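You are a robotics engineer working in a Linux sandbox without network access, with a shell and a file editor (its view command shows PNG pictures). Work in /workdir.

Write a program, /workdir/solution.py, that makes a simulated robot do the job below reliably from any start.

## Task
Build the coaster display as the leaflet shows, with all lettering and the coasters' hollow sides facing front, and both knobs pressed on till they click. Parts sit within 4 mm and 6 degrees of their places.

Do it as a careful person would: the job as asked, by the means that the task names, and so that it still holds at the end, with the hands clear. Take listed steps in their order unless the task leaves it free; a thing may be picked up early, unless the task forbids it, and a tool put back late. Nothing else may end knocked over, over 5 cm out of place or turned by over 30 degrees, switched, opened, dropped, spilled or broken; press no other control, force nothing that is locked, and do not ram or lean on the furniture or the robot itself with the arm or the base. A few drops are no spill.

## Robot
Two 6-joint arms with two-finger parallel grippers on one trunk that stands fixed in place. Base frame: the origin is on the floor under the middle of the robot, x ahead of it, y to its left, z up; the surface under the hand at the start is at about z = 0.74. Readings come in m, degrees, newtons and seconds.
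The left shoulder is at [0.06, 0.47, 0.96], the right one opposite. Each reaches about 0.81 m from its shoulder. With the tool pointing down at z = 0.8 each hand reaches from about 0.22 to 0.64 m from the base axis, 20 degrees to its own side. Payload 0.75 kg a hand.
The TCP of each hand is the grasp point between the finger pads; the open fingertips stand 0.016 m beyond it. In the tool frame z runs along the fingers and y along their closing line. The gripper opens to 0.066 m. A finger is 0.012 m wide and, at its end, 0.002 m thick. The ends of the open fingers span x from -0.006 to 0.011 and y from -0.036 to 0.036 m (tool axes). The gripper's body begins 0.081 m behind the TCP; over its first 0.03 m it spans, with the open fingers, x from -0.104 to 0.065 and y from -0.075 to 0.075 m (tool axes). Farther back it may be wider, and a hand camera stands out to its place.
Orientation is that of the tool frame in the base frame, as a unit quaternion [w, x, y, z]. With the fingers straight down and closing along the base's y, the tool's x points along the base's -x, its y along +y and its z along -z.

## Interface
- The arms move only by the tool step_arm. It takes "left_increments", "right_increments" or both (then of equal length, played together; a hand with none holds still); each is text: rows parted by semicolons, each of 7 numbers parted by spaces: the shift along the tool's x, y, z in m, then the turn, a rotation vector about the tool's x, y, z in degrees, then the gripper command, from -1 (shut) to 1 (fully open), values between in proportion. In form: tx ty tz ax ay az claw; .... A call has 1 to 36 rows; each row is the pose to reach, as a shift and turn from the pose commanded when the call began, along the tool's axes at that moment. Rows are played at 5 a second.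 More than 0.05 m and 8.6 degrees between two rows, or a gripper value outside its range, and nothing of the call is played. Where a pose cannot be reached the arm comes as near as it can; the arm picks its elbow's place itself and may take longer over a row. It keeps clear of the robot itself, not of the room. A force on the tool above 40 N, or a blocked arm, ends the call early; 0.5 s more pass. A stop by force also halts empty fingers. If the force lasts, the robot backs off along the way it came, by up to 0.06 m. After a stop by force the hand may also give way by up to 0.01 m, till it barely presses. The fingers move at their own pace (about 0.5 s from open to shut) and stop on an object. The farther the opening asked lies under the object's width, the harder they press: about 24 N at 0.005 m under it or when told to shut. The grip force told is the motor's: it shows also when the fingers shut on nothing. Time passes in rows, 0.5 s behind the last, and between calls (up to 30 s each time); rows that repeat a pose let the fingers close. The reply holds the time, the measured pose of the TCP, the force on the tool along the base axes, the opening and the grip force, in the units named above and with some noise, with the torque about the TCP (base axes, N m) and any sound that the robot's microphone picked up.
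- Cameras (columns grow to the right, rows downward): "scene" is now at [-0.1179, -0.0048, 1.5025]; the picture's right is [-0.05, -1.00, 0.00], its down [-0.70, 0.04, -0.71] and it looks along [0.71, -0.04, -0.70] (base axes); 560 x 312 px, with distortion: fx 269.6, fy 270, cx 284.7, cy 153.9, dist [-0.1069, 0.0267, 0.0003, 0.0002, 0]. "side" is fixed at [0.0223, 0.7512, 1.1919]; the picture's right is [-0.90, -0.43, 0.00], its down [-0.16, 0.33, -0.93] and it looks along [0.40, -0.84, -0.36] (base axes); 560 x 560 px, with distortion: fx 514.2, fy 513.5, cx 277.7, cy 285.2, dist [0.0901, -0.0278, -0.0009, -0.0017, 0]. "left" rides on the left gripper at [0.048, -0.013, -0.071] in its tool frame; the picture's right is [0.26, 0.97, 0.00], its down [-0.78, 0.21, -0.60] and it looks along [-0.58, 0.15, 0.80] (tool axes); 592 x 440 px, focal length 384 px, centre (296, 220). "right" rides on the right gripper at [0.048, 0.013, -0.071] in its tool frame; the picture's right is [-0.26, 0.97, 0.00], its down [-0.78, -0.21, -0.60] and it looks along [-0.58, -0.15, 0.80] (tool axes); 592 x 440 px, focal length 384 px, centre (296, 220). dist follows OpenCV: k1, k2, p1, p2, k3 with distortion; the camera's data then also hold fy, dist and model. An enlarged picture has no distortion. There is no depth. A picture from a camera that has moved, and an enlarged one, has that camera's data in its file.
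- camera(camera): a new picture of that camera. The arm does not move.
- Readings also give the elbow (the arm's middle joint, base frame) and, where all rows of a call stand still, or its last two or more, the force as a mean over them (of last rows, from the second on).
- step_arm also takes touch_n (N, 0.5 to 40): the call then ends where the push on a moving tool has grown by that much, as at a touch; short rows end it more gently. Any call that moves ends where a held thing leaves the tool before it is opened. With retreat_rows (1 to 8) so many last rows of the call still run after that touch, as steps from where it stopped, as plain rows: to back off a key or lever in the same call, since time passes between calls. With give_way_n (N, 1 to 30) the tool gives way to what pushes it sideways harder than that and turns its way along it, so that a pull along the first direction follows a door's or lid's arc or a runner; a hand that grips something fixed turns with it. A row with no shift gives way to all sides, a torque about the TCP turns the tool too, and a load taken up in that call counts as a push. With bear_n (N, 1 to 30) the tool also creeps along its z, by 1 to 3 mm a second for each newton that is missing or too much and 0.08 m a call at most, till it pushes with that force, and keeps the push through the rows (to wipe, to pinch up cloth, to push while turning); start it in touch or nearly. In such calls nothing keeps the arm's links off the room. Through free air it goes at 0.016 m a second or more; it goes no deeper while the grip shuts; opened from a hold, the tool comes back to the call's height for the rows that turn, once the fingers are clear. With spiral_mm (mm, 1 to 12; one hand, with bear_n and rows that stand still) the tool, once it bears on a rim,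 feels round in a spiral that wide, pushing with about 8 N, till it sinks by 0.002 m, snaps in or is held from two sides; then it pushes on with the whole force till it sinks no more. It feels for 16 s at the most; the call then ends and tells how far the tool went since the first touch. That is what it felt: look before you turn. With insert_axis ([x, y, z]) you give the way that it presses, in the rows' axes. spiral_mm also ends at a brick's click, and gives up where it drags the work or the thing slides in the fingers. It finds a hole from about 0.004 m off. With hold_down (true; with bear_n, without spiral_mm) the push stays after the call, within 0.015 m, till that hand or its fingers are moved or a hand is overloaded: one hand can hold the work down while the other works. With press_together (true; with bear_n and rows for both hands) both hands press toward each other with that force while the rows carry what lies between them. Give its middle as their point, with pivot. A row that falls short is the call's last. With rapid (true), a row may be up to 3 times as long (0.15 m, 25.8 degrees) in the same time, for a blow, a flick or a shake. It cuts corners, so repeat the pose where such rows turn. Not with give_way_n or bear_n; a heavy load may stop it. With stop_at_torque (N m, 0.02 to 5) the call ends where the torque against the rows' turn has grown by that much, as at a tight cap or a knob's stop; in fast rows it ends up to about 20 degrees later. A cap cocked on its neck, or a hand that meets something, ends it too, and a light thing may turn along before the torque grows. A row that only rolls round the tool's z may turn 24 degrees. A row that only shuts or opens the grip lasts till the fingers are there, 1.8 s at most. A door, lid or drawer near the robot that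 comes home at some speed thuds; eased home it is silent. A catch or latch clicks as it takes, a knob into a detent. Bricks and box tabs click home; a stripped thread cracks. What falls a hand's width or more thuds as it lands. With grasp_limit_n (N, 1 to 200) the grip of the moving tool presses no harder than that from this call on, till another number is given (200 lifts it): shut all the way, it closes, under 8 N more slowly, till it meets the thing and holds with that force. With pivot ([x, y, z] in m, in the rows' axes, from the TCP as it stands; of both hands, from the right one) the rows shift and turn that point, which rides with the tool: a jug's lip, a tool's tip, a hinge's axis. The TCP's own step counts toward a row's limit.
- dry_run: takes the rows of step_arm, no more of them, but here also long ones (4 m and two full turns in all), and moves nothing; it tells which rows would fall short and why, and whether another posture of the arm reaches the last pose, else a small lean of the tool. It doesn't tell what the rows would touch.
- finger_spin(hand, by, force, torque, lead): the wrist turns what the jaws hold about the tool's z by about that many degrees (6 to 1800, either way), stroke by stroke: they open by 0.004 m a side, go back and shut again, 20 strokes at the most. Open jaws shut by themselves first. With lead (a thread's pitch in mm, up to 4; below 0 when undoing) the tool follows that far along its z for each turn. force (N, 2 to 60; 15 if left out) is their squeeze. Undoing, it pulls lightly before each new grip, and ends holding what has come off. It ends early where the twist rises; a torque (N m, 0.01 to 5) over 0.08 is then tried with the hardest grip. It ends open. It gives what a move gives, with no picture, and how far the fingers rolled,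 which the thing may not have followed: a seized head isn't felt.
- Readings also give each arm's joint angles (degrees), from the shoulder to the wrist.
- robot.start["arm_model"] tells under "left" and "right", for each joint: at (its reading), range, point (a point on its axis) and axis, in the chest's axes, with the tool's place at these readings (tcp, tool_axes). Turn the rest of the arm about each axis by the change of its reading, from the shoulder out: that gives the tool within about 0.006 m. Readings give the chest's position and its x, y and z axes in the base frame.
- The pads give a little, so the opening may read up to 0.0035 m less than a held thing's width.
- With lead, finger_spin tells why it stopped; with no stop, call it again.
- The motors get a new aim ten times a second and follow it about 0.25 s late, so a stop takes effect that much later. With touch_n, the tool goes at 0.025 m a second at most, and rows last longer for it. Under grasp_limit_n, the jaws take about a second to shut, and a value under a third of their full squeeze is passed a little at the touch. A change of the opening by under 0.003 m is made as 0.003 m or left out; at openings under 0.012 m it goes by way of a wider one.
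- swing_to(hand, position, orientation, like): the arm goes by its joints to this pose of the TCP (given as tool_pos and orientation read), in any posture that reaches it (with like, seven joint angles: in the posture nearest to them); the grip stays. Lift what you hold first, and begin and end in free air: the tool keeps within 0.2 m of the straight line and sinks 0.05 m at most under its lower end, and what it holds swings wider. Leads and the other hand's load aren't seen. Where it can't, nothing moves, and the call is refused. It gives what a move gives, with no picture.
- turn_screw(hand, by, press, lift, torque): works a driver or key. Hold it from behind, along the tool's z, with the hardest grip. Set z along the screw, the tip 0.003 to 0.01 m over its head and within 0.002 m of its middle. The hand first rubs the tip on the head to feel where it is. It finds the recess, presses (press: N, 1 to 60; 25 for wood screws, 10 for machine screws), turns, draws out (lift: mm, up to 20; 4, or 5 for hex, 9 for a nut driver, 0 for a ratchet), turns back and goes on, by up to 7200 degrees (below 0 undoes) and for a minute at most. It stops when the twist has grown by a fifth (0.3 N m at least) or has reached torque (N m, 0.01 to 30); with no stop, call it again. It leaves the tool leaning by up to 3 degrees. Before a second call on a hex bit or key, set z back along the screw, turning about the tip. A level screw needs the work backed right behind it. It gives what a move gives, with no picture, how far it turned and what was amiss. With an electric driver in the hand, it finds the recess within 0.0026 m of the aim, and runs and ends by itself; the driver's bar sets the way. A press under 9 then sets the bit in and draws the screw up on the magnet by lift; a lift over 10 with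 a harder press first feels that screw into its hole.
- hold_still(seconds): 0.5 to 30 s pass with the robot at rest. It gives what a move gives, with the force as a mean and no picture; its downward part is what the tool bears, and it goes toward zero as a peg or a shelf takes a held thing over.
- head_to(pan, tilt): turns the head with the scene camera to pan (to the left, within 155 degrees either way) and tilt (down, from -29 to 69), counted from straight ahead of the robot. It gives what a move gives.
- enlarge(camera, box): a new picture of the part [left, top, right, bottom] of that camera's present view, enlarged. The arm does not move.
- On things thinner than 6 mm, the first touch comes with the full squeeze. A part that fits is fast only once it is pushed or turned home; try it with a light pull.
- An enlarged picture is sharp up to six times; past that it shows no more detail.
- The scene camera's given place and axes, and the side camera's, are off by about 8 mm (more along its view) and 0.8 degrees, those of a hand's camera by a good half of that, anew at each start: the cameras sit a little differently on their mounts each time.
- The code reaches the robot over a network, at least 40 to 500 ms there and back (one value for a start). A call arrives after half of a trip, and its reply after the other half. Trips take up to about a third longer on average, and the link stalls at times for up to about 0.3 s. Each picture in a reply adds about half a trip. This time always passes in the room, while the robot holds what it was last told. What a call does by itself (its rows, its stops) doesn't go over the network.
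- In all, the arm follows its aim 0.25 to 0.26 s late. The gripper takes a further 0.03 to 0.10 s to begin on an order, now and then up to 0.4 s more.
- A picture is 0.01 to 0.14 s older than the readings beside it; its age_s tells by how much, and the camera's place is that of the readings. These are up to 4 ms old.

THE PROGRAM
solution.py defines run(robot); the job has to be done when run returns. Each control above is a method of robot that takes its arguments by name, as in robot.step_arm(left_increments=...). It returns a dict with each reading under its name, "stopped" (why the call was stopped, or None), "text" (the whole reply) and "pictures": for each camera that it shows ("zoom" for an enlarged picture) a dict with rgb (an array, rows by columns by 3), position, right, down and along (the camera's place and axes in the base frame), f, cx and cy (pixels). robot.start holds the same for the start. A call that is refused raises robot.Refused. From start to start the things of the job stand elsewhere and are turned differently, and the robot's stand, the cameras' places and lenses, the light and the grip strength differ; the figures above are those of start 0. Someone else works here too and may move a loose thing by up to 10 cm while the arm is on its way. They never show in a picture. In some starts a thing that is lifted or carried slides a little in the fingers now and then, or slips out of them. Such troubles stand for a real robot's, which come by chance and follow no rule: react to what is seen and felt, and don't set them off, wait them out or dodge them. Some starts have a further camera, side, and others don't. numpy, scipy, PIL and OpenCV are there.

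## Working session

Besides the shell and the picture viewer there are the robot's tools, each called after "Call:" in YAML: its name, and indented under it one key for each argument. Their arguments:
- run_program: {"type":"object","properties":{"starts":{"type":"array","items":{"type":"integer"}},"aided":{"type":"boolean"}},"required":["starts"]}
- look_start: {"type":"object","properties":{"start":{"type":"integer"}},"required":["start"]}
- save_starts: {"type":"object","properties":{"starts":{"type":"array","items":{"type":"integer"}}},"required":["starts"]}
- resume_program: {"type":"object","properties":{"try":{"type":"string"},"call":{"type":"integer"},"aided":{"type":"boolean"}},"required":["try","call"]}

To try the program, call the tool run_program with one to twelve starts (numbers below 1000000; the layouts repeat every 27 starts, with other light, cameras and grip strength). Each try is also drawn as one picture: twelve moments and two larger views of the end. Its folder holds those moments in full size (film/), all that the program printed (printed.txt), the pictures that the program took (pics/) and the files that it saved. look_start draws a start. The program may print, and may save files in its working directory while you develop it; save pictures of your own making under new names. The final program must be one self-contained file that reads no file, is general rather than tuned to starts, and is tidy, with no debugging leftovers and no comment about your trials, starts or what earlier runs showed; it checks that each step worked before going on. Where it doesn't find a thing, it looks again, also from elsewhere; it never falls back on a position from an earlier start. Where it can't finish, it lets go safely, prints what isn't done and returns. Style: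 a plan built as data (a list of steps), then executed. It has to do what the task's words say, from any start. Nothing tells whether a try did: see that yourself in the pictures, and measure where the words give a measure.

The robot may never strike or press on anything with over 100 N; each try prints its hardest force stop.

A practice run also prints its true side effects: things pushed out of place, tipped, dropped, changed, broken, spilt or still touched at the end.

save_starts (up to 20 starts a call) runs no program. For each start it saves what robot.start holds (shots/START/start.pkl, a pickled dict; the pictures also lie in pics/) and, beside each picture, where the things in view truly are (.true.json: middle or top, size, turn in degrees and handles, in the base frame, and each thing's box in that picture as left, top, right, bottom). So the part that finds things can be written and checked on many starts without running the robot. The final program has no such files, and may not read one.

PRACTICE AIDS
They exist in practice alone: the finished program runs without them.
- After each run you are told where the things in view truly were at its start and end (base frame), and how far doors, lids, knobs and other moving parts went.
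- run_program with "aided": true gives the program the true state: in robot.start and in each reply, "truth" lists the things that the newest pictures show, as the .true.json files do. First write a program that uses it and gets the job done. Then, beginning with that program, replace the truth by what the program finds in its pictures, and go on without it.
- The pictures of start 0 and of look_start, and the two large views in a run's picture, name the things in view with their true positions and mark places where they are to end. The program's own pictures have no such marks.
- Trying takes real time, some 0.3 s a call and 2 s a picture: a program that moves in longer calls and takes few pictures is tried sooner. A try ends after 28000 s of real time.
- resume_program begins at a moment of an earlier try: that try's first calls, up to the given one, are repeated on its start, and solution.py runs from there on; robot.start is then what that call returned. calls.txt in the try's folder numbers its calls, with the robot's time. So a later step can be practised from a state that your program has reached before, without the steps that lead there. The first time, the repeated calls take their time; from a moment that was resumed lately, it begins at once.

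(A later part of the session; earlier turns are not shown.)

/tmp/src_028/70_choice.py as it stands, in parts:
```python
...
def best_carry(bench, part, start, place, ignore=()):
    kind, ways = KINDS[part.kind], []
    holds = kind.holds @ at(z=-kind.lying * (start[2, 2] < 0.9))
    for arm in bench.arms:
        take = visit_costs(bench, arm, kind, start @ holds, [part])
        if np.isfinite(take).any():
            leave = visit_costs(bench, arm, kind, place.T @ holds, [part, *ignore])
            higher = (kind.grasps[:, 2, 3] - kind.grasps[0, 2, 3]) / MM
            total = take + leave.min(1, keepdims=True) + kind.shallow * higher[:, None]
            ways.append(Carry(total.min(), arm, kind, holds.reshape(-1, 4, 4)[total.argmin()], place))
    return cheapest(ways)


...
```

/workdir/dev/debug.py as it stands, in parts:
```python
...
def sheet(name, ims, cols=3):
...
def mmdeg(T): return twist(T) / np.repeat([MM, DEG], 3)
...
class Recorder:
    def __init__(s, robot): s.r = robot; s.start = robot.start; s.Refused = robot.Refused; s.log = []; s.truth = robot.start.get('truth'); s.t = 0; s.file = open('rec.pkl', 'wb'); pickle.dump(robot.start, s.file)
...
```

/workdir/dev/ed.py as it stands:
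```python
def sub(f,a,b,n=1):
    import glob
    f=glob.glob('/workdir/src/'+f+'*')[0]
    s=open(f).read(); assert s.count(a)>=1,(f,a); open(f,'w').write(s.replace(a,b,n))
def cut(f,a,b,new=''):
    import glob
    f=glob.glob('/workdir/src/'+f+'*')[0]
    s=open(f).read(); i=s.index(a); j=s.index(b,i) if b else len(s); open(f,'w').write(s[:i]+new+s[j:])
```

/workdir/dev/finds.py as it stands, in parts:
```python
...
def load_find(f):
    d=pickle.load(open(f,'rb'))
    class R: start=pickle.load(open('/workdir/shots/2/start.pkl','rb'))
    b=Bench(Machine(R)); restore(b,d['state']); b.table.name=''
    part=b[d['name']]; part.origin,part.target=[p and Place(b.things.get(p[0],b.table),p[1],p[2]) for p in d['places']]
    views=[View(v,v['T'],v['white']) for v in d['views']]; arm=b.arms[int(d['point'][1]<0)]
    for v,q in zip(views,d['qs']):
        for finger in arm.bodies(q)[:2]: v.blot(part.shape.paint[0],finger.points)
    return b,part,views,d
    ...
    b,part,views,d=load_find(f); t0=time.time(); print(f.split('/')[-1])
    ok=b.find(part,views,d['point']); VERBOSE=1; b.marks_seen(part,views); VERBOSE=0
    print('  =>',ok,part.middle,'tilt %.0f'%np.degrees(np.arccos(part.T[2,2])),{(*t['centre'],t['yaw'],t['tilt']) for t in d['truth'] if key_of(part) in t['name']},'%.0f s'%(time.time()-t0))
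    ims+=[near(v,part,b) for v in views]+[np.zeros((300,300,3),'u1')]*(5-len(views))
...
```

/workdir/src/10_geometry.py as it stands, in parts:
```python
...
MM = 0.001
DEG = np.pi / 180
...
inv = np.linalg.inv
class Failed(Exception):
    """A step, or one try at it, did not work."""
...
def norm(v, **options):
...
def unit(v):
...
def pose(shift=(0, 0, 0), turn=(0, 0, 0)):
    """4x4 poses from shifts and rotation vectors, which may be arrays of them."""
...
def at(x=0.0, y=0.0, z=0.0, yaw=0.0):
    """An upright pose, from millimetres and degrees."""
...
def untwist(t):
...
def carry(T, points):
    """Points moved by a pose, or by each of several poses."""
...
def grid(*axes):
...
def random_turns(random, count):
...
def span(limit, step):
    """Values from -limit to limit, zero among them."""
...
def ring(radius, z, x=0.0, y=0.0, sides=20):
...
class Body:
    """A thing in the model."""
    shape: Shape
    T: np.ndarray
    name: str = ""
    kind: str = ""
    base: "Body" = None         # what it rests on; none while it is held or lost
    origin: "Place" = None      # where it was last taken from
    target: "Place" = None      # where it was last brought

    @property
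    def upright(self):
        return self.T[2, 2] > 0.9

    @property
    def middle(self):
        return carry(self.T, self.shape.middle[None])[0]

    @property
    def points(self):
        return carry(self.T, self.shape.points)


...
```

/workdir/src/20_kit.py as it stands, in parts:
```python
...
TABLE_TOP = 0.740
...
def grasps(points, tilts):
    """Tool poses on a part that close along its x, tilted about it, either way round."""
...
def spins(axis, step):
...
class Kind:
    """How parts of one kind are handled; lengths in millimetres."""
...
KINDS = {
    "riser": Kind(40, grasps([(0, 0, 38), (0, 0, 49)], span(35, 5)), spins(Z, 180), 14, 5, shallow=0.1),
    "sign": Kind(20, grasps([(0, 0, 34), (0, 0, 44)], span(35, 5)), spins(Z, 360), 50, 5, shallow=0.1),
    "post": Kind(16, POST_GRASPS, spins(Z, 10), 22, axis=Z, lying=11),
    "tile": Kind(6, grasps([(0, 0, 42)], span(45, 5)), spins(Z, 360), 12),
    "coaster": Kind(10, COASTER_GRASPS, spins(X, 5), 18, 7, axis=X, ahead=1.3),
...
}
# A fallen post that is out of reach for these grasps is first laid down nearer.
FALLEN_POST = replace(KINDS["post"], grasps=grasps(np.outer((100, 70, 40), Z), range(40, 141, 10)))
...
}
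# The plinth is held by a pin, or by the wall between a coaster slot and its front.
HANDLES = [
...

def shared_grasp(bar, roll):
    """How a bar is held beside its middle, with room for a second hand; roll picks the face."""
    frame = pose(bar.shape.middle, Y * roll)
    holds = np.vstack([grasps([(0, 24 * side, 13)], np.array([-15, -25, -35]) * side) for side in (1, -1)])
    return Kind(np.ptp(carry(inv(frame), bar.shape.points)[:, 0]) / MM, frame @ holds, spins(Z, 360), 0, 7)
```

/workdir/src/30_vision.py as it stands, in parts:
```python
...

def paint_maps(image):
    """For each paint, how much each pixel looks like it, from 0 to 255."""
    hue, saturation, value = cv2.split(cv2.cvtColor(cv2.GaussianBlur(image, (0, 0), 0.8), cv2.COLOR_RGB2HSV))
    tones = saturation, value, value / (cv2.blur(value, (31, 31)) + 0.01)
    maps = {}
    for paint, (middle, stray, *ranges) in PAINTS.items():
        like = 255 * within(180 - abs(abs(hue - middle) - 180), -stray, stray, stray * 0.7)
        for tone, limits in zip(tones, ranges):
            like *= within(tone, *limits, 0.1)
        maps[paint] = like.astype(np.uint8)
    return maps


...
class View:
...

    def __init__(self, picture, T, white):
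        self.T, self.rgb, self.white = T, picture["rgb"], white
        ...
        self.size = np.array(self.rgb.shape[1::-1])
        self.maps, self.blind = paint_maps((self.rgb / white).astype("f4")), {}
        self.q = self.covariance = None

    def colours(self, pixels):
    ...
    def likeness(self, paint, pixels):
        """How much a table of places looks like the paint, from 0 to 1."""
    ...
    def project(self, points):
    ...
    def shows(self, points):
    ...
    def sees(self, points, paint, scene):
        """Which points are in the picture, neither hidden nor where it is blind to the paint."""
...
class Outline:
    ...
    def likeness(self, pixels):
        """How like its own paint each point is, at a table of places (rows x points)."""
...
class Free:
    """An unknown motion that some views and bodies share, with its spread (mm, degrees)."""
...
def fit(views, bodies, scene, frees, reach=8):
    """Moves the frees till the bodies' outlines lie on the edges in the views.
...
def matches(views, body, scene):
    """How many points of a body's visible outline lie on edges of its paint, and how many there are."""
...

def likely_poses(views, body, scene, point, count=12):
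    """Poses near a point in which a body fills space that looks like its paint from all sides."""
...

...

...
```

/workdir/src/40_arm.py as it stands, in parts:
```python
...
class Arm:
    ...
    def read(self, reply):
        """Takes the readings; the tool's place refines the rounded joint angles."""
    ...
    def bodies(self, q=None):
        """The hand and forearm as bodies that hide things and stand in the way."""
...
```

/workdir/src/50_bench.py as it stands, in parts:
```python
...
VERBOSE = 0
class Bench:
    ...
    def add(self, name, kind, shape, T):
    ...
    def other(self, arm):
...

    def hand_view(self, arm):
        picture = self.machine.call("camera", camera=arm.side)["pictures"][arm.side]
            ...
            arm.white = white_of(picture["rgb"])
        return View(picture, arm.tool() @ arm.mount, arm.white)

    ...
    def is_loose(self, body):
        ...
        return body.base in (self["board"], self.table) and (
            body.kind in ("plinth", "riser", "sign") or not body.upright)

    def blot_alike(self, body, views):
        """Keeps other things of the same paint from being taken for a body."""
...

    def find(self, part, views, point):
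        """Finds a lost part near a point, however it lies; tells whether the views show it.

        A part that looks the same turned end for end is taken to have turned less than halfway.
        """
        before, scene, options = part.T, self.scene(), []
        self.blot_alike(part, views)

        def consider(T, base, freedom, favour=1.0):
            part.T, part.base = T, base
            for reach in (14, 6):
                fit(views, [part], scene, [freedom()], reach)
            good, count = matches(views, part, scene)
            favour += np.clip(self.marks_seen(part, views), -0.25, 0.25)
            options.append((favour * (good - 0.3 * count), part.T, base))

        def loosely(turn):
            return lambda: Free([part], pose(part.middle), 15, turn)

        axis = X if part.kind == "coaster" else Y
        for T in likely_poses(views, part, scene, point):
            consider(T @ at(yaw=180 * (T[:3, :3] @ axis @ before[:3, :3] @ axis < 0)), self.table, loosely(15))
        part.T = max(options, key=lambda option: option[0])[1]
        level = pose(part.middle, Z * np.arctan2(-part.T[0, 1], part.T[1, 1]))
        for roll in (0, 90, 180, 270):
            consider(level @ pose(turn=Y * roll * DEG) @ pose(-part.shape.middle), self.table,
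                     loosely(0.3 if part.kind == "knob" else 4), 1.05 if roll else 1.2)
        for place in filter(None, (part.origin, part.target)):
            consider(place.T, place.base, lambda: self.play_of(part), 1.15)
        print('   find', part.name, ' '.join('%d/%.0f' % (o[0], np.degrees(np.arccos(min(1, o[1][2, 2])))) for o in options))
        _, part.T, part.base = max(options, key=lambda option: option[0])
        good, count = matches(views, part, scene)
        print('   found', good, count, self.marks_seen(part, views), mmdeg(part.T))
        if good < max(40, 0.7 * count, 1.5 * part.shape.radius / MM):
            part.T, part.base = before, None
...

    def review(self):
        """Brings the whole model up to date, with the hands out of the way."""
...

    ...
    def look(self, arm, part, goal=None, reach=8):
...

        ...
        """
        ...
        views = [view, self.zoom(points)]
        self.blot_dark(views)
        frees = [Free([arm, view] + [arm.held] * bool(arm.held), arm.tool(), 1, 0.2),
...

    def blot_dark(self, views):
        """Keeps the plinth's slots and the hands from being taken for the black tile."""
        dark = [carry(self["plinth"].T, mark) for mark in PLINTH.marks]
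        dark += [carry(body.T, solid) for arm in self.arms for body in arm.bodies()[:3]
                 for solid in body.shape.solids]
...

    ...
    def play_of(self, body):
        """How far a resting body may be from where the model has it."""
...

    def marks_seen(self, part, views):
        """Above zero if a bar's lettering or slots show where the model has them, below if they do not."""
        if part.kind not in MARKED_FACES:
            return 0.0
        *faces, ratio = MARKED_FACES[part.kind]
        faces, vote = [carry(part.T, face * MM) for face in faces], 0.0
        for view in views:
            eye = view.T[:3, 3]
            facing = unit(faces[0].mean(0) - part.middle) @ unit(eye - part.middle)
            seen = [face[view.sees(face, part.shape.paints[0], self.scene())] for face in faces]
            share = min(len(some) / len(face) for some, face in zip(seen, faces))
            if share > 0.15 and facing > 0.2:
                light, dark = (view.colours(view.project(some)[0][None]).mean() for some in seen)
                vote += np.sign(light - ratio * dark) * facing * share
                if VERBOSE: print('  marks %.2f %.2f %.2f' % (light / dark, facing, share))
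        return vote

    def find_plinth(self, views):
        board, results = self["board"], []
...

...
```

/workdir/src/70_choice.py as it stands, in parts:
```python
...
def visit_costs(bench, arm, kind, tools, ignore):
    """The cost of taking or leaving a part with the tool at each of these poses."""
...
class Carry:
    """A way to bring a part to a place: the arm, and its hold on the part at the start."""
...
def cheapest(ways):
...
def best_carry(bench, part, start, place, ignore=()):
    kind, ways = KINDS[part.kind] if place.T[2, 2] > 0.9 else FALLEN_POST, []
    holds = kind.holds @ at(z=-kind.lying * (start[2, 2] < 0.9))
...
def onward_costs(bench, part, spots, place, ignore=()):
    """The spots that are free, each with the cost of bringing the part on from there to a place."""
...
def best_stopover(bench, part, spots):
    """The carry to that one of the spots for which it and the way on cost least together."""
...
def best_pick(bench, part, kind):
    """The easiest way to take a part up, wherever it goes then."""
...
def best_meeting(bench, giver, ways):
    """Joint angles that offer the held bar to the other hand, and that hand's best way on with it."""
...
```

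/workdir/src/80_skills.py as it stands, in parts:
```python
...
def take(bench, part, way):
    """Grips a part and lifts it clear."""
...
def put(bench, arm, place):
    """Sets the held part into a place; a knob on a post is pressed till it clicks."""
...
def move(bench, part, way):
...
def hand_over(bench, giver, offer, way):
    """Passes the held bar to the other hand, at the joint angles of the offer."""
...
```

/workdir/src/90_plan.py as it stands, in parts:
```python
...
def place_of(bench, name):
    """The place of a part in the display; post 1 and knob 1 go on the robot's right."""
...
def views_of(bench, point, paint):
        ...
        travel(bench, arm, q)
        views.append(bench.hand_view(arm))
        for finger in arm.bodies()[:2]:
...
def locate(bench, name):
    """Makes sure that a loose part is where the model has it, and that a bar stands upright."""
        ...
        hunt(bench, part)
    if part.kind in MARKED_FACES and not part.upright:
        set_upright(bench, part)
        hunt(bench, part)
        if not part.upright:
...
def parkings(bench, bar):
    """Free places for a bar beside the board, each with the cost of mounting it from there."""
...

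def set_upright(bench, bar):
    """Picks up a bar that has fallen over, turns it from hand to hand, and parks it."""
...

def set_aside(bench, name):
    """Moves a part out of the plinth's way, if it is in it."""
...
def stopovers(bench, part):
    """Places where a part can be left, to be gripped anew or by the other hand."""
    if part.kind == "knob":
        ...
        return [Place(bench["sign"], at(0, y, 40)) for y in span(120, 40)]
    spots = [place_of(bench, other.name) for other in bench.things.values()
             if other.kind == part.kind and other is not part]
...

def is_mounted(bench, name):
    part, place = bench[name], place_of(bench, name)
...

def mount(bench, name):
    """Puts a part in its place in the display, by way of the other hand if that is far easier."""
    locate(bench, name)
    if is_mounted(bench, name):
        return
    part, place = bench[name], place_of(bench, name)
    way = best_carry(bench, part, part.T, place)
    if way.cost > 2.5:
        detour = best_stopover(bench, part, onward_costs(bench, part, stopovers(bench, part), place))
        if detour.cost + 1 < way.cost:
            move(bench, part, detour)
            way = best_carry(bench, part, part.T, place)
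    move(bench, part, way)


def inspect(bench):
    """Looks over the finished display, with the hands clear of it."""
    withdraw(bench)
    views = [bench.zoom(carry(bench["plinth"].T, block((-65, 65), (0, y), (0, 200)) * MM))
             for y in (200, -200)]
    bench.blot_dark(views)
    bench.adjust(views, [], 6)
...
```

View /workdir/dev/a.png

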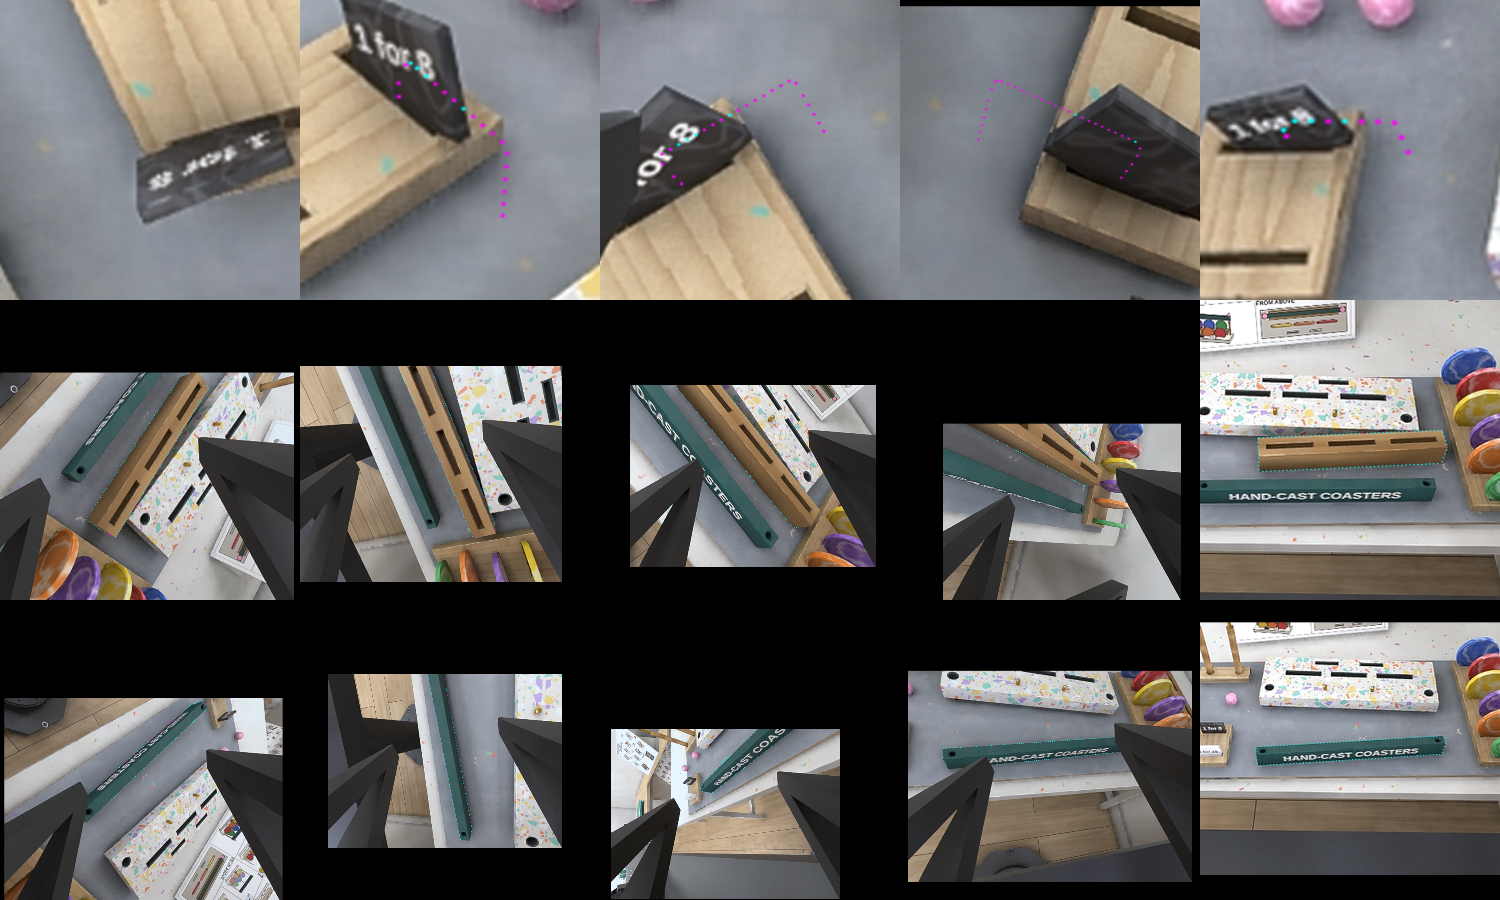

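```bash
cd /workdir; cp -r src /tmp/src_030; cat > /tmp/e5.py <<'EOF'
exec(open('/workdir/dev/ed.py').read())
cut('30', 'def likely_poses(', None, '''def surface_points(solid, random, count):
    """Points spread evenly over a convex solid, and the normals there."""
    hull = ConvexHull(solid)
    corners = solid[hull.simplices]
    areas = norm(np.cross(corners[:, 1] - corners[:, 0], corners[:, 2] - corners[:, 0]))
    faces = np.searchsorted(np.cumsum(areas) / areas.sum(), (np.arange(count) + 0.5) / count)
    return np.einsum("nc,nca->na", random.dirichlet([1, 1, 1], count), corners[faces]), hull.equations[faces, :3]


def likely_poses(views, body, scene, point, count=12):
    """Poses near a point in which a body covers much of its paint, and little else, in all views."""
    step, shape, random = 4 * MM, body.shape, np.random.default_rng(3)
    axes = point[0] + span(0.22, step), point[1] + span(0.22, step), TABLE_TOP + np.arange(-0.02, 0.2, step)
    cells, size, volumes = grid(*axes), [len(axis) for axis in axes], []
    for view in views:
        like = view.likeness(shape.paints[0], view.project(cells)[0].reshape(size[0], -1, 2)).ravel()
        volumes.append((1.6 * like - 1) * view.sees(cells, shape.paints[0], set(scene) - {body}))

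    def covering(poses, samples):
        points, normals = surface_points(shape.solids[0] - shape.middle, random, samples)
        places, total = np.moveaxis(carry(poses, points) - cells[0], -1, 0) / step, 0
        for view, volume in zip(views, volumes):
            sight = np.einsum("...a,...ab->...b", unit(poses[..., :3, 3] - view.T[:3, 3]), poses[..., :3, :3])
            total += map_coordinates(volume.reshape(size), places, order=1, cval=-1) * abs(sight @ normals.T)
        return total.mean(-1)

    middles = random.choice(cells[sum(volumes).argsort()[-int(20000 * shape.radius):]], 30000)
    poses = pose(middles, random_turns(random, 30000))
    poses = poses[covering(poses, 40).argsort()[-count:]]
    for width in np.geomspace(2, 0.3, 8):
        spread = np.outer(np.linspace(0, width, 200), np.repeat([0.1 * shape.radius, 6 * DEG], 3))
        trials = poses[:, None] @ untwist(random.normal(size=(count, 200, 6)) * spread)
        poses = trials[range(count), covering(trials, 200).argmax(1)]
    return poses @ pose(-shape.middle)
''')
sub('30', '''def paint_maps(image):
    """For each paint, how much each pixel looks like it, from 0 to 255."""''', '''def paint_maps(image, around=31):
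    """For each paint, how much each pixel looks like it, from 0 to 255; surroundings are so many px wide."""''')
sub('30', '(31, 31)', '(around, around)')
sub('30', '''        self.maps, self.blind = paint_maps((self.rgb / white).astype("f4")), {}''', '''        self.maps, self.blind = paint_maps((self.rgb / white).astype("f4"), around), {}''')
sub('30', '''    def __init__(self, picture, T, white):''', '''    def __init__(self, picture, T, white, around=31):''')
sub('30', 'def paint_maps(image, around=31):', 'def paint_maps(image, around):')
sub('50', '''    def hand_view(self, arm):''', '''    def hand_view(self, arm, **options):''')
sub('50', '''arm.mount, arm.white)''', '''arm.mount, arm.white, **options)''')
sub('90', '''bench.hand_view(arm))''', '''bench.hand_view(arm, around=101))''')
cut('50', '    def find(self', '    def review(', '''    def find(self, part, views, point):
        """Finds a lost part near a point, however it lies; tells whether the views show it.

        Where the views leave it open, the part is taken to have turned as little as may be.
        """
        before, scene, middle = part.T, self.scene(), pose(part.shape.middle)
        self.blot_alike(part, views)

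        def tried(T, base=self.table, turn=None, favour=1.0):
            part.T, part.base = T, base
            for reach in (14, 6):
                fit(views, [part], scene, [Free([part], pose(part.middle), 15, turn) if turn else self.play_of(part)], reach)
            good, count = matches(views, part, scene)
            favour += np.clip(self.marks_seen(part, views), -0.25, 0.25) + 0.04 * part.T[:3, 0] @ before[:3, 0]
            return favour * (good - 0.3 * count), part.T, base

        def best(options):
            print('   find', part.name, ' '.join('%d/%.0f' % (o[0], np.degrees(np.arccos(min(1, o[1][2, 2])))) for o in options))
            return max(options, key=lambda option: option[0])

        T = best([tried(T, turn=15) for T in likely_poses(views, part, scene, point)])[1] @ middle
        T = T @ at(yaw=180 * (T[:3, 1] @ before[:3, 1] < 0))
        options = [tried(T @ roll @ inv(middle), turn=6) for roll in spins(Y, 90)]
        options.append(tried(pose(T[:3, 3], Z * np.arctan2(-T[0, 1], T[1, 1])) @ inv(middle), turn=0.3, favour=1.1))
        options += [tried(place.T, place.base, favour=1.1) for place in (part.origin, part.target) if place]
        _, T, part.base = best(options)
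        part.T = max(T @ KINDS[part.kind].turns, key=lambda T: T[2, 2] + 0.01 * T[:3, 0] @ before[:3, 0])
        good, count = matches(views, part, scene)
        print('   found', good, count, self.marks_seen(part, views), mmdeg(part.T))
        if good < max(40, 0.7 * count, 1.5 * part.shape.radius / MM):
            part.T, part.base = before, None
        return part.base is not None

''')
EOF
python /tmp/e5.py; sed -i "s/views=\[View(v,v\['T'\],v\['white'\]) for v in d\['views'\]\]/views=[View(v,v['T'],v['white'],101 if v is not d['views'][-1] else 31) for v in d['views']]/; s/np.arccos(part.T\[2,2\])/np.arccos(min(1,part.T[2,2]))/; s/; VERBOSE=1; b.marks_seen(part,views); VERBOSE=0//" dev/finds.py; python dev/finds.py 030_start111_04 029_start134_03 029_start134_05 029_start143_04 2>&1 | cut -c1-200; ls dev/finds
```

```text
029_start134_03.pkl
   find post 1 -29/32 -13/61 -33/41 -34/87 -35/76 -43/59 -25/97 -72/87 -42/66 -57/99 -50/67 -54/76
   find post 1 -16/55 -62/130 -4/130 -52/45 -26/0 -22/1
   found 29.022947 120 0.0 [ 331.04  -67.46  914.1  -112.91   72.12   32.84]
  => False [ 0.49 -0.11  0.83] tilt 33 {(0.538, 0.181, 0.779, -161.0, 78), (0.613, 0.288, 0.852, -89.0, 0)} 13 s
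029_start134_05.pkl
   find post 1 218/103 217/103 351/77 350/77 291/77 343/77 -40/90 219/103 220/103 217/103 220/103 343/77
   find post 1 342/77 21/98 189/103 -31/142 -48/0 -47/70
   found 502.34457 524 0.0 [ 621.37  178.73  755.61 -101.03  -22.31  127.31]
  => True [0.52 0.17 0.78] tilt 77 {(0.538, 0.181, 0.779, -161.0, 78), (0.613, 0.288, 0.852, -89.0, 0)} 11 s
029_start143_04.pkl
   find knob 2 64/93 63/111 60/131 64/111 66/92 53/8 62/107 69/79 54/9 52/147 62/109 65/84
   find knob 2 61/80 49/135 66/93 51/39 61/0 -19/0
   found 93.0 100 0.0 [527.62  26.15 761.87  42.3  106.27 102.78]
  => True [0.54 0.04 0.76] tilt 93 {(0.413, -0.175, 0.977, -128.0, 0), (0.53, 0.046, 0.762, 140.0, 90)} 13 s
030_start111_04.pkl
   find black tile 31/91 21/144 17/136 80/18 89/162 2/32 89/162 86/18 89/162 31/91 89/162 30/91
   find black tile 81/162 17/73 86/18 18/110 17/0 23/1 5/16
   found 124.194916 136 0.0 [376.29 300.27 760.27 -18.3   -0.26   1.82]
  => True [0.38 0.31 0.78] tilt 18 {(0.389, 0.298, 0.78, -89.0, 18)} 11 s
028_start107_01.pkl
028_start107_02.pkl
028_start107_03.pkl
028_start107_04.pkl
028_start107_05.pkl
028_start83_01.pkl
028_start83_02.pkl
028_start83_03.pkl
028_start83_04.pkl
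029_start110_01.pkl
029_start110_02.pkl
029_start110_03.pkl
029_start122_01.pkl
029_start134_01.pkl
029_start134_02.pkl
029_start134_03.pkl
029_start134_04.pkl
029_start134_05.pkl
029_start134_06.pkl
029_start143_01.pkl
029_start143_02.pkl
029_start143_03.pkl
029_start143_04.pkl
029_start83_01.pkl
030_start110_01.pkl
030_start110_02.pkl
030_start110_03.pkl
030_start110_04.pkl
030_start111_01.pkl
030_start111_02.pkl
030_start111_03.pkl
030_start111_04.pkl
030_start122_01.pkl
030_start122_02.pkl
030_start150_01.pkl
030_start150_02.pkl
030_start150_03.pkl
030_start150_04.pkl
030_start150_05.pkl
030_start161_01.pkl
030_start161_02.pkl
030_start161_03.pkl
030_start83_01.pkl
030_start83_02.pkl
030_start83_03.pkl
```

View /workdir/dev/a.png

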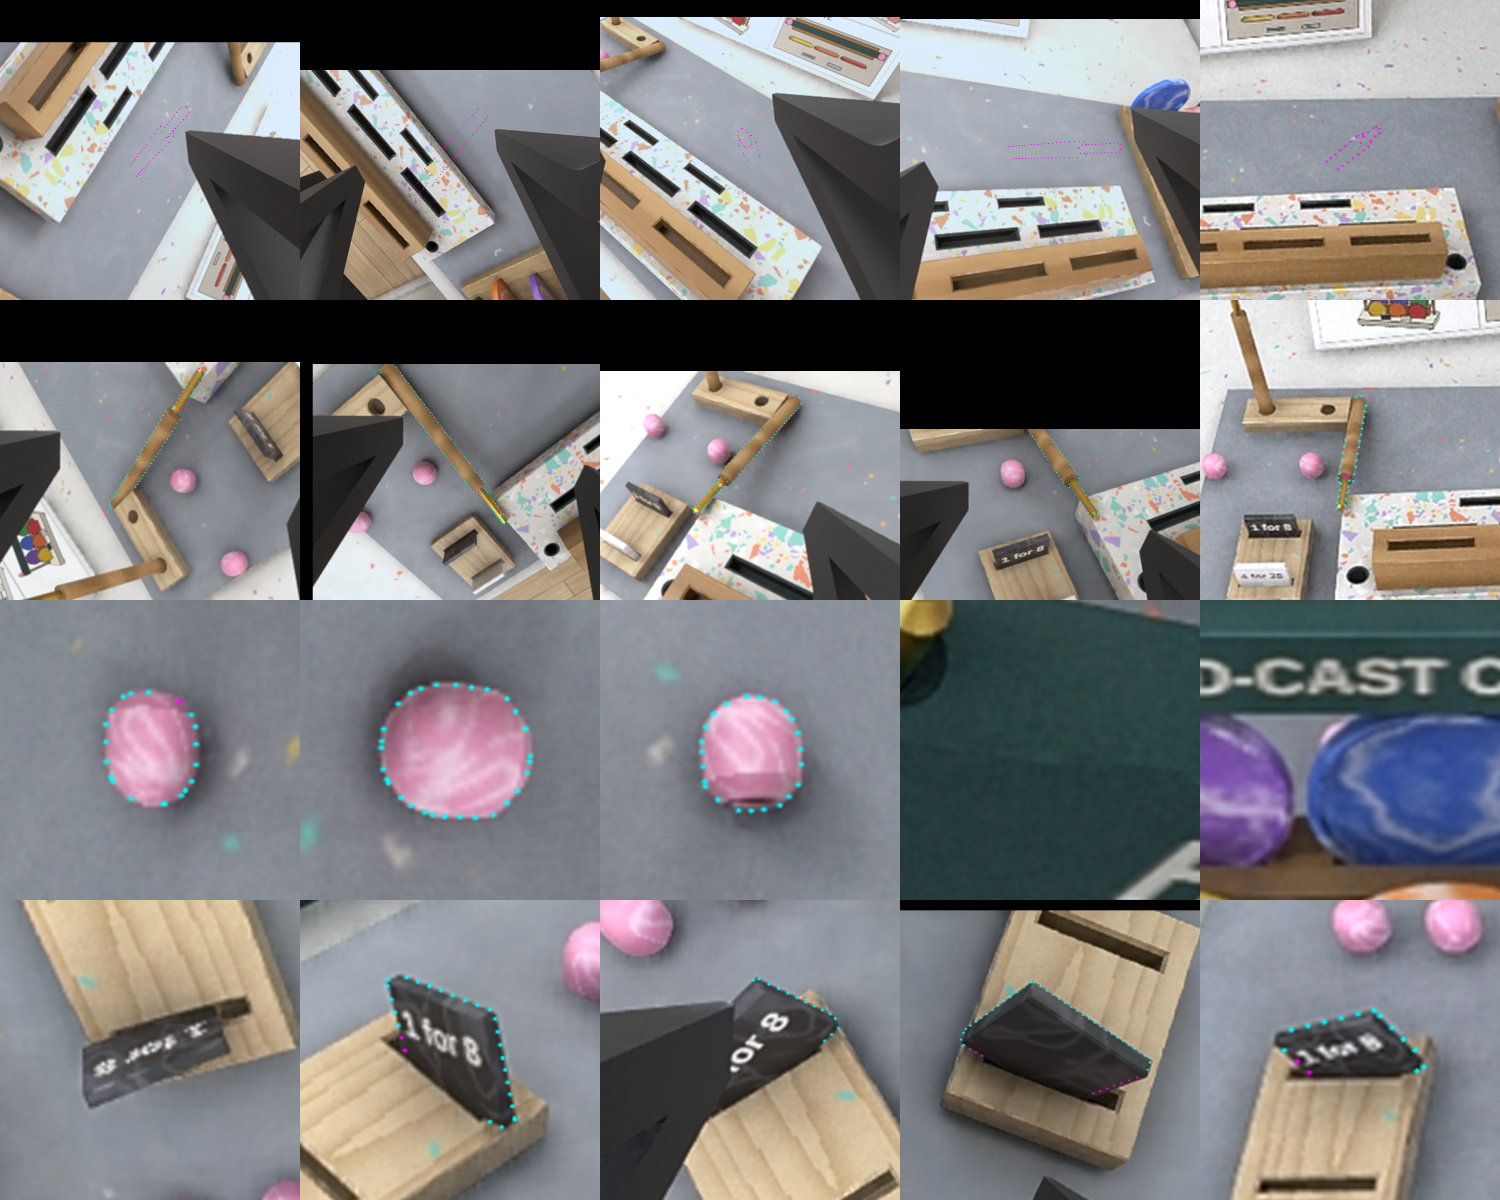

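```bash
cd /workdir; cat > /tmp/r.py <<'EOF'
__name__='x'
exec(open('/workdir/dev/finds.py').read())
ims=[]
for f in ('029_start134_05','030_start110_03','030_start150_04','030_start161_03'):
    b,part,views,d=load_find('/workdir/dev/finds/%s.pkl'%f)
    for n in ('black tile','white tile'):
        t=b[n]; c=[(-(t.T[:3,0]@unit(v.T[:3,3]-t.middle))/norm(v.T[:3,3]-t.middle)*v.focal*v.shows(t.points).all(),i) for i,v in enumerate(views)]
        v=views[max(c)[1]]; fit([v],[t],list(b.things.values()),[Free([t],t.T,2,1)],6)
        P=carry(t.T,grid([-3],np.arange(30,-30,-.2),np.arange(48,-6,-.2))*MM)
        px=v.project(P)[0].reshape(300,270,2).transpose(1,0,2)
        im=(np.clip(v.colours(px),0,1.25)*204).astype('u1')[...,::-1].copy()
        for z in range(0,43,6): cv2.line(im,(0,int((48-z)*5)),(14,int((48-z)*5)),(0,0,255))
        ims.append(im)
sheet('/workdir/dev/a.png',ims,4)
EOF
python /tmp/r.py
```

```text
Traceback (most recent call last):
  File "/tmp/r.py", line 2, in <module>
    exec(open('/workdir/dev/finds.py').read())
    ~~~~^^^^^^^^^^^^^^^^^^^^^^^^^^^^^^^^^^^^^^
  File "<string>", line 1, in <module>
  File "<string>", line 2, in <module>
  File "<string>", line 152, in <module>
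AttributeError: 'NoneType' object has no attribute '__dict__'. Did you mean: '__dir__'?
```

View /workdir/dev/a.png

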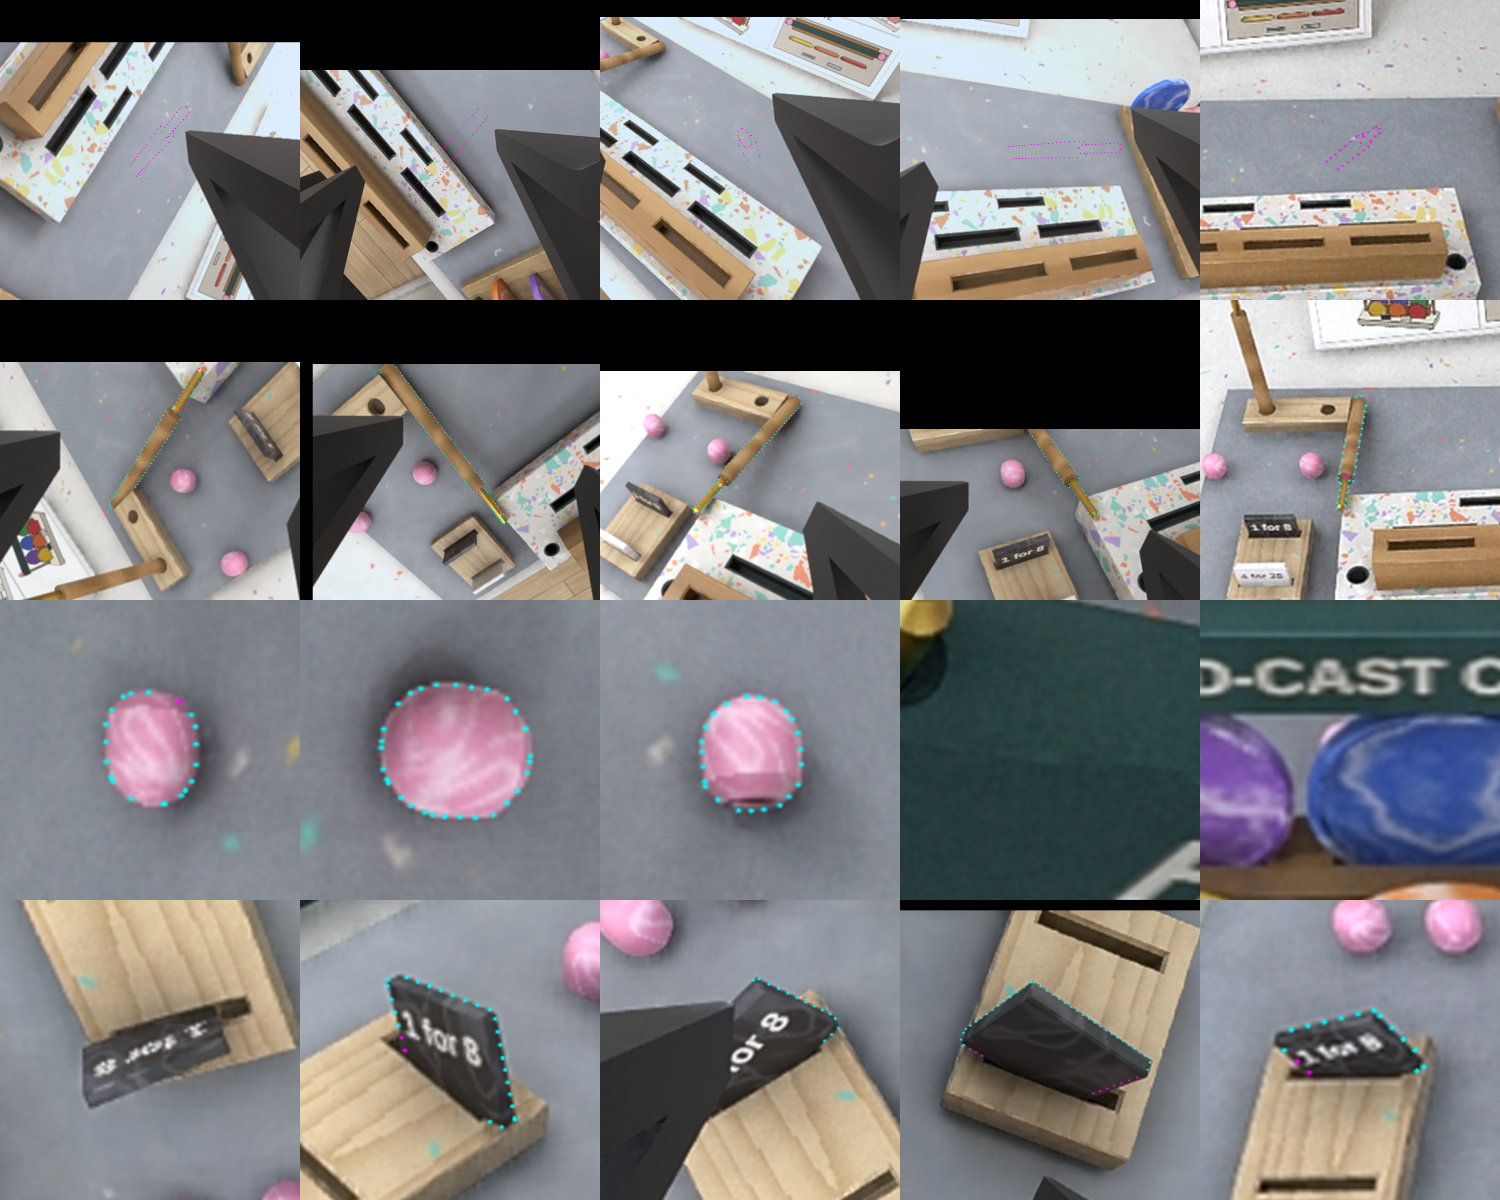

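```bash
cd /workdir; python - <<'EOF'
exec(open('/workdir/dev/ed.py').read())
sub('10','''    base: "Body" = None         # what it rests on; none while it is held or lost
    origin: "Place" = None      # where it was last taken from
    target: "Place" = None      # where it was last brought
''','''    base: object = None         # the body that it rests on; none while it is held or lost
    origin: object = None       # the place that it was last taken from
    target: object = None       # the place that it was last brought to
''')
EOF
python /tmp/r.py && echo ok
```

```text
ok
```

View /workdir/dev/a.png

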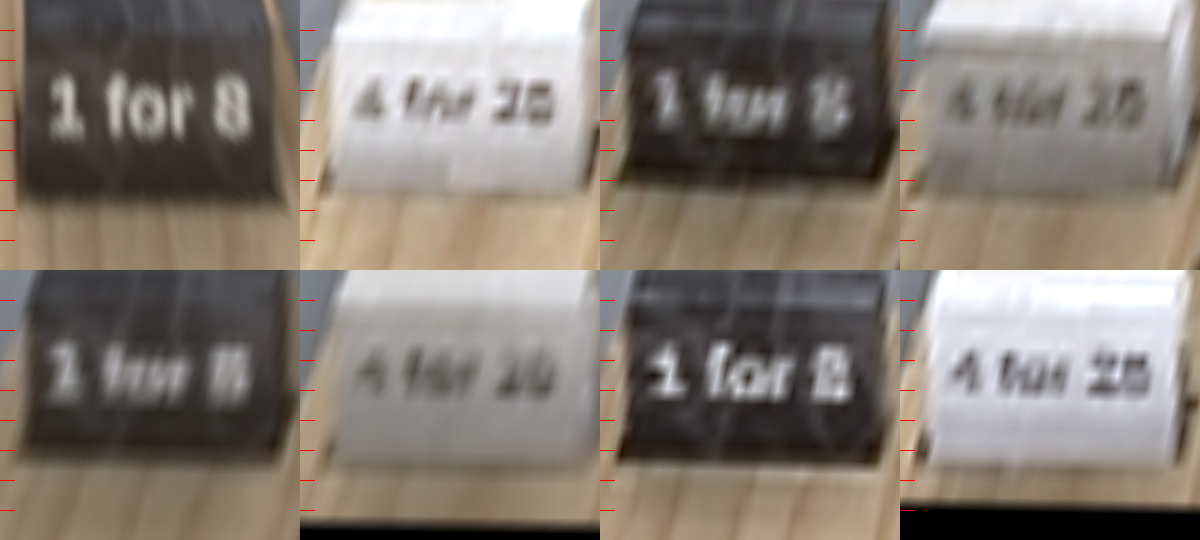

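```bash
cd /workdir; cat > /tmp/e6.py <<'EOF'
exec(open('/workdir/dev/ed.py').read())
cut('20', '# A fallen post that is out', '# The plinth is held by a pin', '''# The face of a part that tells it from the others: its normal, the points that its lettering
# or its holes make lighter and darker (mm), and the least ratio of their brightness.
SLOT_SPAN = np.add.outer([-106, 0, 106], span(34, 1)).ravel()
PRICE, MARGIN = (grid([-3], span(18, 1), heights) for heights in ((24, 26, 28, 30), (16, 17, 37, 38)))
MARKED_FACES = {
    "sign": (-X, grid([-10], span(100, 1), range(14, 27, 2)), grid([-10], span(100, 1), (4, 5, 35, 36)), 1.45),
    "riser": (Z, grid((-15, -13, 13, 15), SLOT_SPAN, [45]), grid(span(4, 2), SLOT_SPAN, [45]), 1.25),
    "black tile": (-X, PRICE, MARGIN, 1.3),
    "white tile": (-X, MARGIN, PRICE, 1.08),
    "knob": (-Z, ring(6.5, 0), ring(1.5, 0), 1.3),
}
''')
sub('20', '''def shared_grasp(bar, roll):''', '''BARS = ("riser", "sign")


def shared_grasp(bar, roll=0.0):''')
s=open('/workdir/src/20_kit.py').read()+'''

def fallen_grasp(part):
    """How a part that has fallen over is picked up, so that the other hand can take it over."""
    roll = np.round(np.arctan2(part.T[2, 0], part.T[2, 2]) / (90 * DEG)) * 90 * DEG
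    if part.kind in BARS:
        return shared_grasp(part, roll)
    if part.kind == "tile":
        edges = at(z=-3, yaw=90) @ grasps([(0, 0, 0)], span(30, 10)) @ at(z=-17)
        return Kind(50, pose(Z * 16 * MM, Y * roll) @ edges, spins(Z, 360), 0, 7)
    if part.kind == "post":
        shaft = grasps(np.outer((100, 70, 40, 15), Z), range(40, 141, 10)) @ at(z=-11)
        return replace(KINDS["post"], grasps=shaft)
    raise Failed(f"the {part.name} has fallen over and cannot be gripped")
'''
open('/workdir/src/20_kit.py','w').write(s)
cut('50', '    def marks_seen(', '    def find_plinth(', '''    def marks_seen(self, part, views):
        """Above zero if a part's lettering or holes show where the model has them, below if they do not."""
        marks = MARKED_FACES.get(part.name) or MARKED_FACES.get(part.kind)
        if not marks:
            return 0.0
        normal, *faces, ratio = marks
        faces, vote = [carry(part.T, face * MM) for face in faces], 0.0
        for view in views:
            facing = part.T[:3, :3] @ normal @ unit(view.T[:3, 3] - part.middle)
            seen = [face[view.sees(face, part.shape.paints[0], self.things.values())] for face in faces]
            share = min(len(some) / len(face) for some, face in zip(seen, faces))
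            if share > 0.15 and facing > 0.2:
                light, dark = (view.colours(view.project(some)[0][None]).mean() for some in seen)
                vote += np.sign(light - ratio * dark) * facing * share
                if VERBOSE: print('  marks %.2f %.2f %.2f' % (light / dark, facing, share))
        return vote

''')
sub('50', 'before, scene, middle = part.T, self.scene(), pose(part.shape.middle)', 'before, scene, middle = part.T, list(self.things.values()), pose(part.shape.middle)')
sub('50', '''body.kind in ("plinth", "riser", "sign") or''', '''body.kind in ("plinth", *BARS) or''')
sub('50', '''        self.blot_alike(part, views)

        def tried''', '''        self.blot_alike(part, views)
        self.blot_dark(views, [])

        def tried''')
sub('50', '''    def blot_dark(self, views):''', '''    def blot_dark(self, views, arms):''')
sub('50', '''for arm in self.arms for body in arm.bodies()[:3]''', '''for arm in arms for body in arm.bodies()[:3]''')
sub('50', '''        self.blot_dark(views)''', '''        self.blot_dark(views, self.arms)''')
sub('90', '''bench.blot_dark(views)''', '''bench.blot_dark(views, [])''')
sub('70', '''KINDS[part.kind] if place.T[2, 2] > 0.9 else FALLEN_POST, []''', '''KINDS[part.kind], []''')
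cut('90', '''    spots = [place_of(bench, other.name)''', '''def is_mounted''', '''    return [place_of(bench, other.name) for other in bench.things.values()
            if other.kind == part.kind and other is not part]


''')
sub('90', '''    """Places where a part can be left, to be gripped anew or by the other hand."""''', '''    """Places on the display where one hand can leave a part for the other."""''')
cut('90', 'def set_upright(', 'def set_aside(', '''def set_upright(bench, part, spots):
    """Picks up a part that has fallen over, turns it from hand to hand, and stands it in a spot."""
    pick = best_pick(bench, part, fallen_grasp(part))
    taker, kind = bench.other(pick.arm), shared_grasp(part) if part.kind in BARS else KINDS[part.kind]
    costs = [visit_costs(bench, taker, kind, spot.T @ kind.holds, [part]).min(1) + onward
             for spot, onward in spots]
    ways = [cheapest(Carry(cost[grasp], taker, kind, holds[0], spot) for cost, (spot, _) in zip(costs, spots))
            for grasp, holds in enumerate(kind.holds)]
    if cheapest(ways).cost == np.inf:
        raise Failed(f"there is no room to stand the {part.name} up")
    take(bench, part, pick)
    offer, way = best_meeting(bench, pick.arm, ways)
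    hand_over(bench, pick.arm, offer, way)
    put(bench, taker, way.place)


''')
sub('90', '''    if part.kind in MARKED_FACES and not part.upright:
        set_upright(bench, part)
''', '''    if part.kind in BARS and not part.upright:
        set_upright(bench, part, parkings(bench, part))
''')
cut('90', 'def mount(', 'def inspect(', '''def mount(bench, name):
    """Puts a part in its place in the display, by way of the other hand if that is far easier."""
    locate(bench, name)
    part = bench[name]
    while not is_mounted(bench, name):
        place = place_of(bench, name)
        way = best_carry(bench, part, part.T, place)
        if way.cost < 2.5 or part.base is not bench["board"] and part.base is not bench.table:
            return move(bench, part, way)
        spots = onward_costs(bench, part, stopovers(bench, part), place)
        detour = best_stopover(bench, part, spots)
        if min(way.cost, detour.cost) > 9 and not part.upright and part.kind != "coaster":
            set_upright(bench, part, [(place, 0), *spots])
        else:
            move(bench, part, detour if detour.cost + 1 < way.cost else way)


''')
EOF
python /tmp/e6.py; grep -n "def best_meeting" -A20 src/70_choice.py | head -5
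```

```text
91:def best_meeting(bench, giver, ways):
92-    """Joint angles that offer the held bar to the other hand, and that hand's best way on with it."""
93-    random, taker = np.random.default_rng(2), ways[0].arm
94-    tools = pose(random.uniform([0.38, -0.15, 1.0], [0.55, 0.15, 1.14], (40000, 3)), random_turns(random, 40000))
95-    tools = tools[(strain(giver, tools) < 4) & (abs((tools @ giver.in_hand)[:, 2, 1]) < 0.4)]
```

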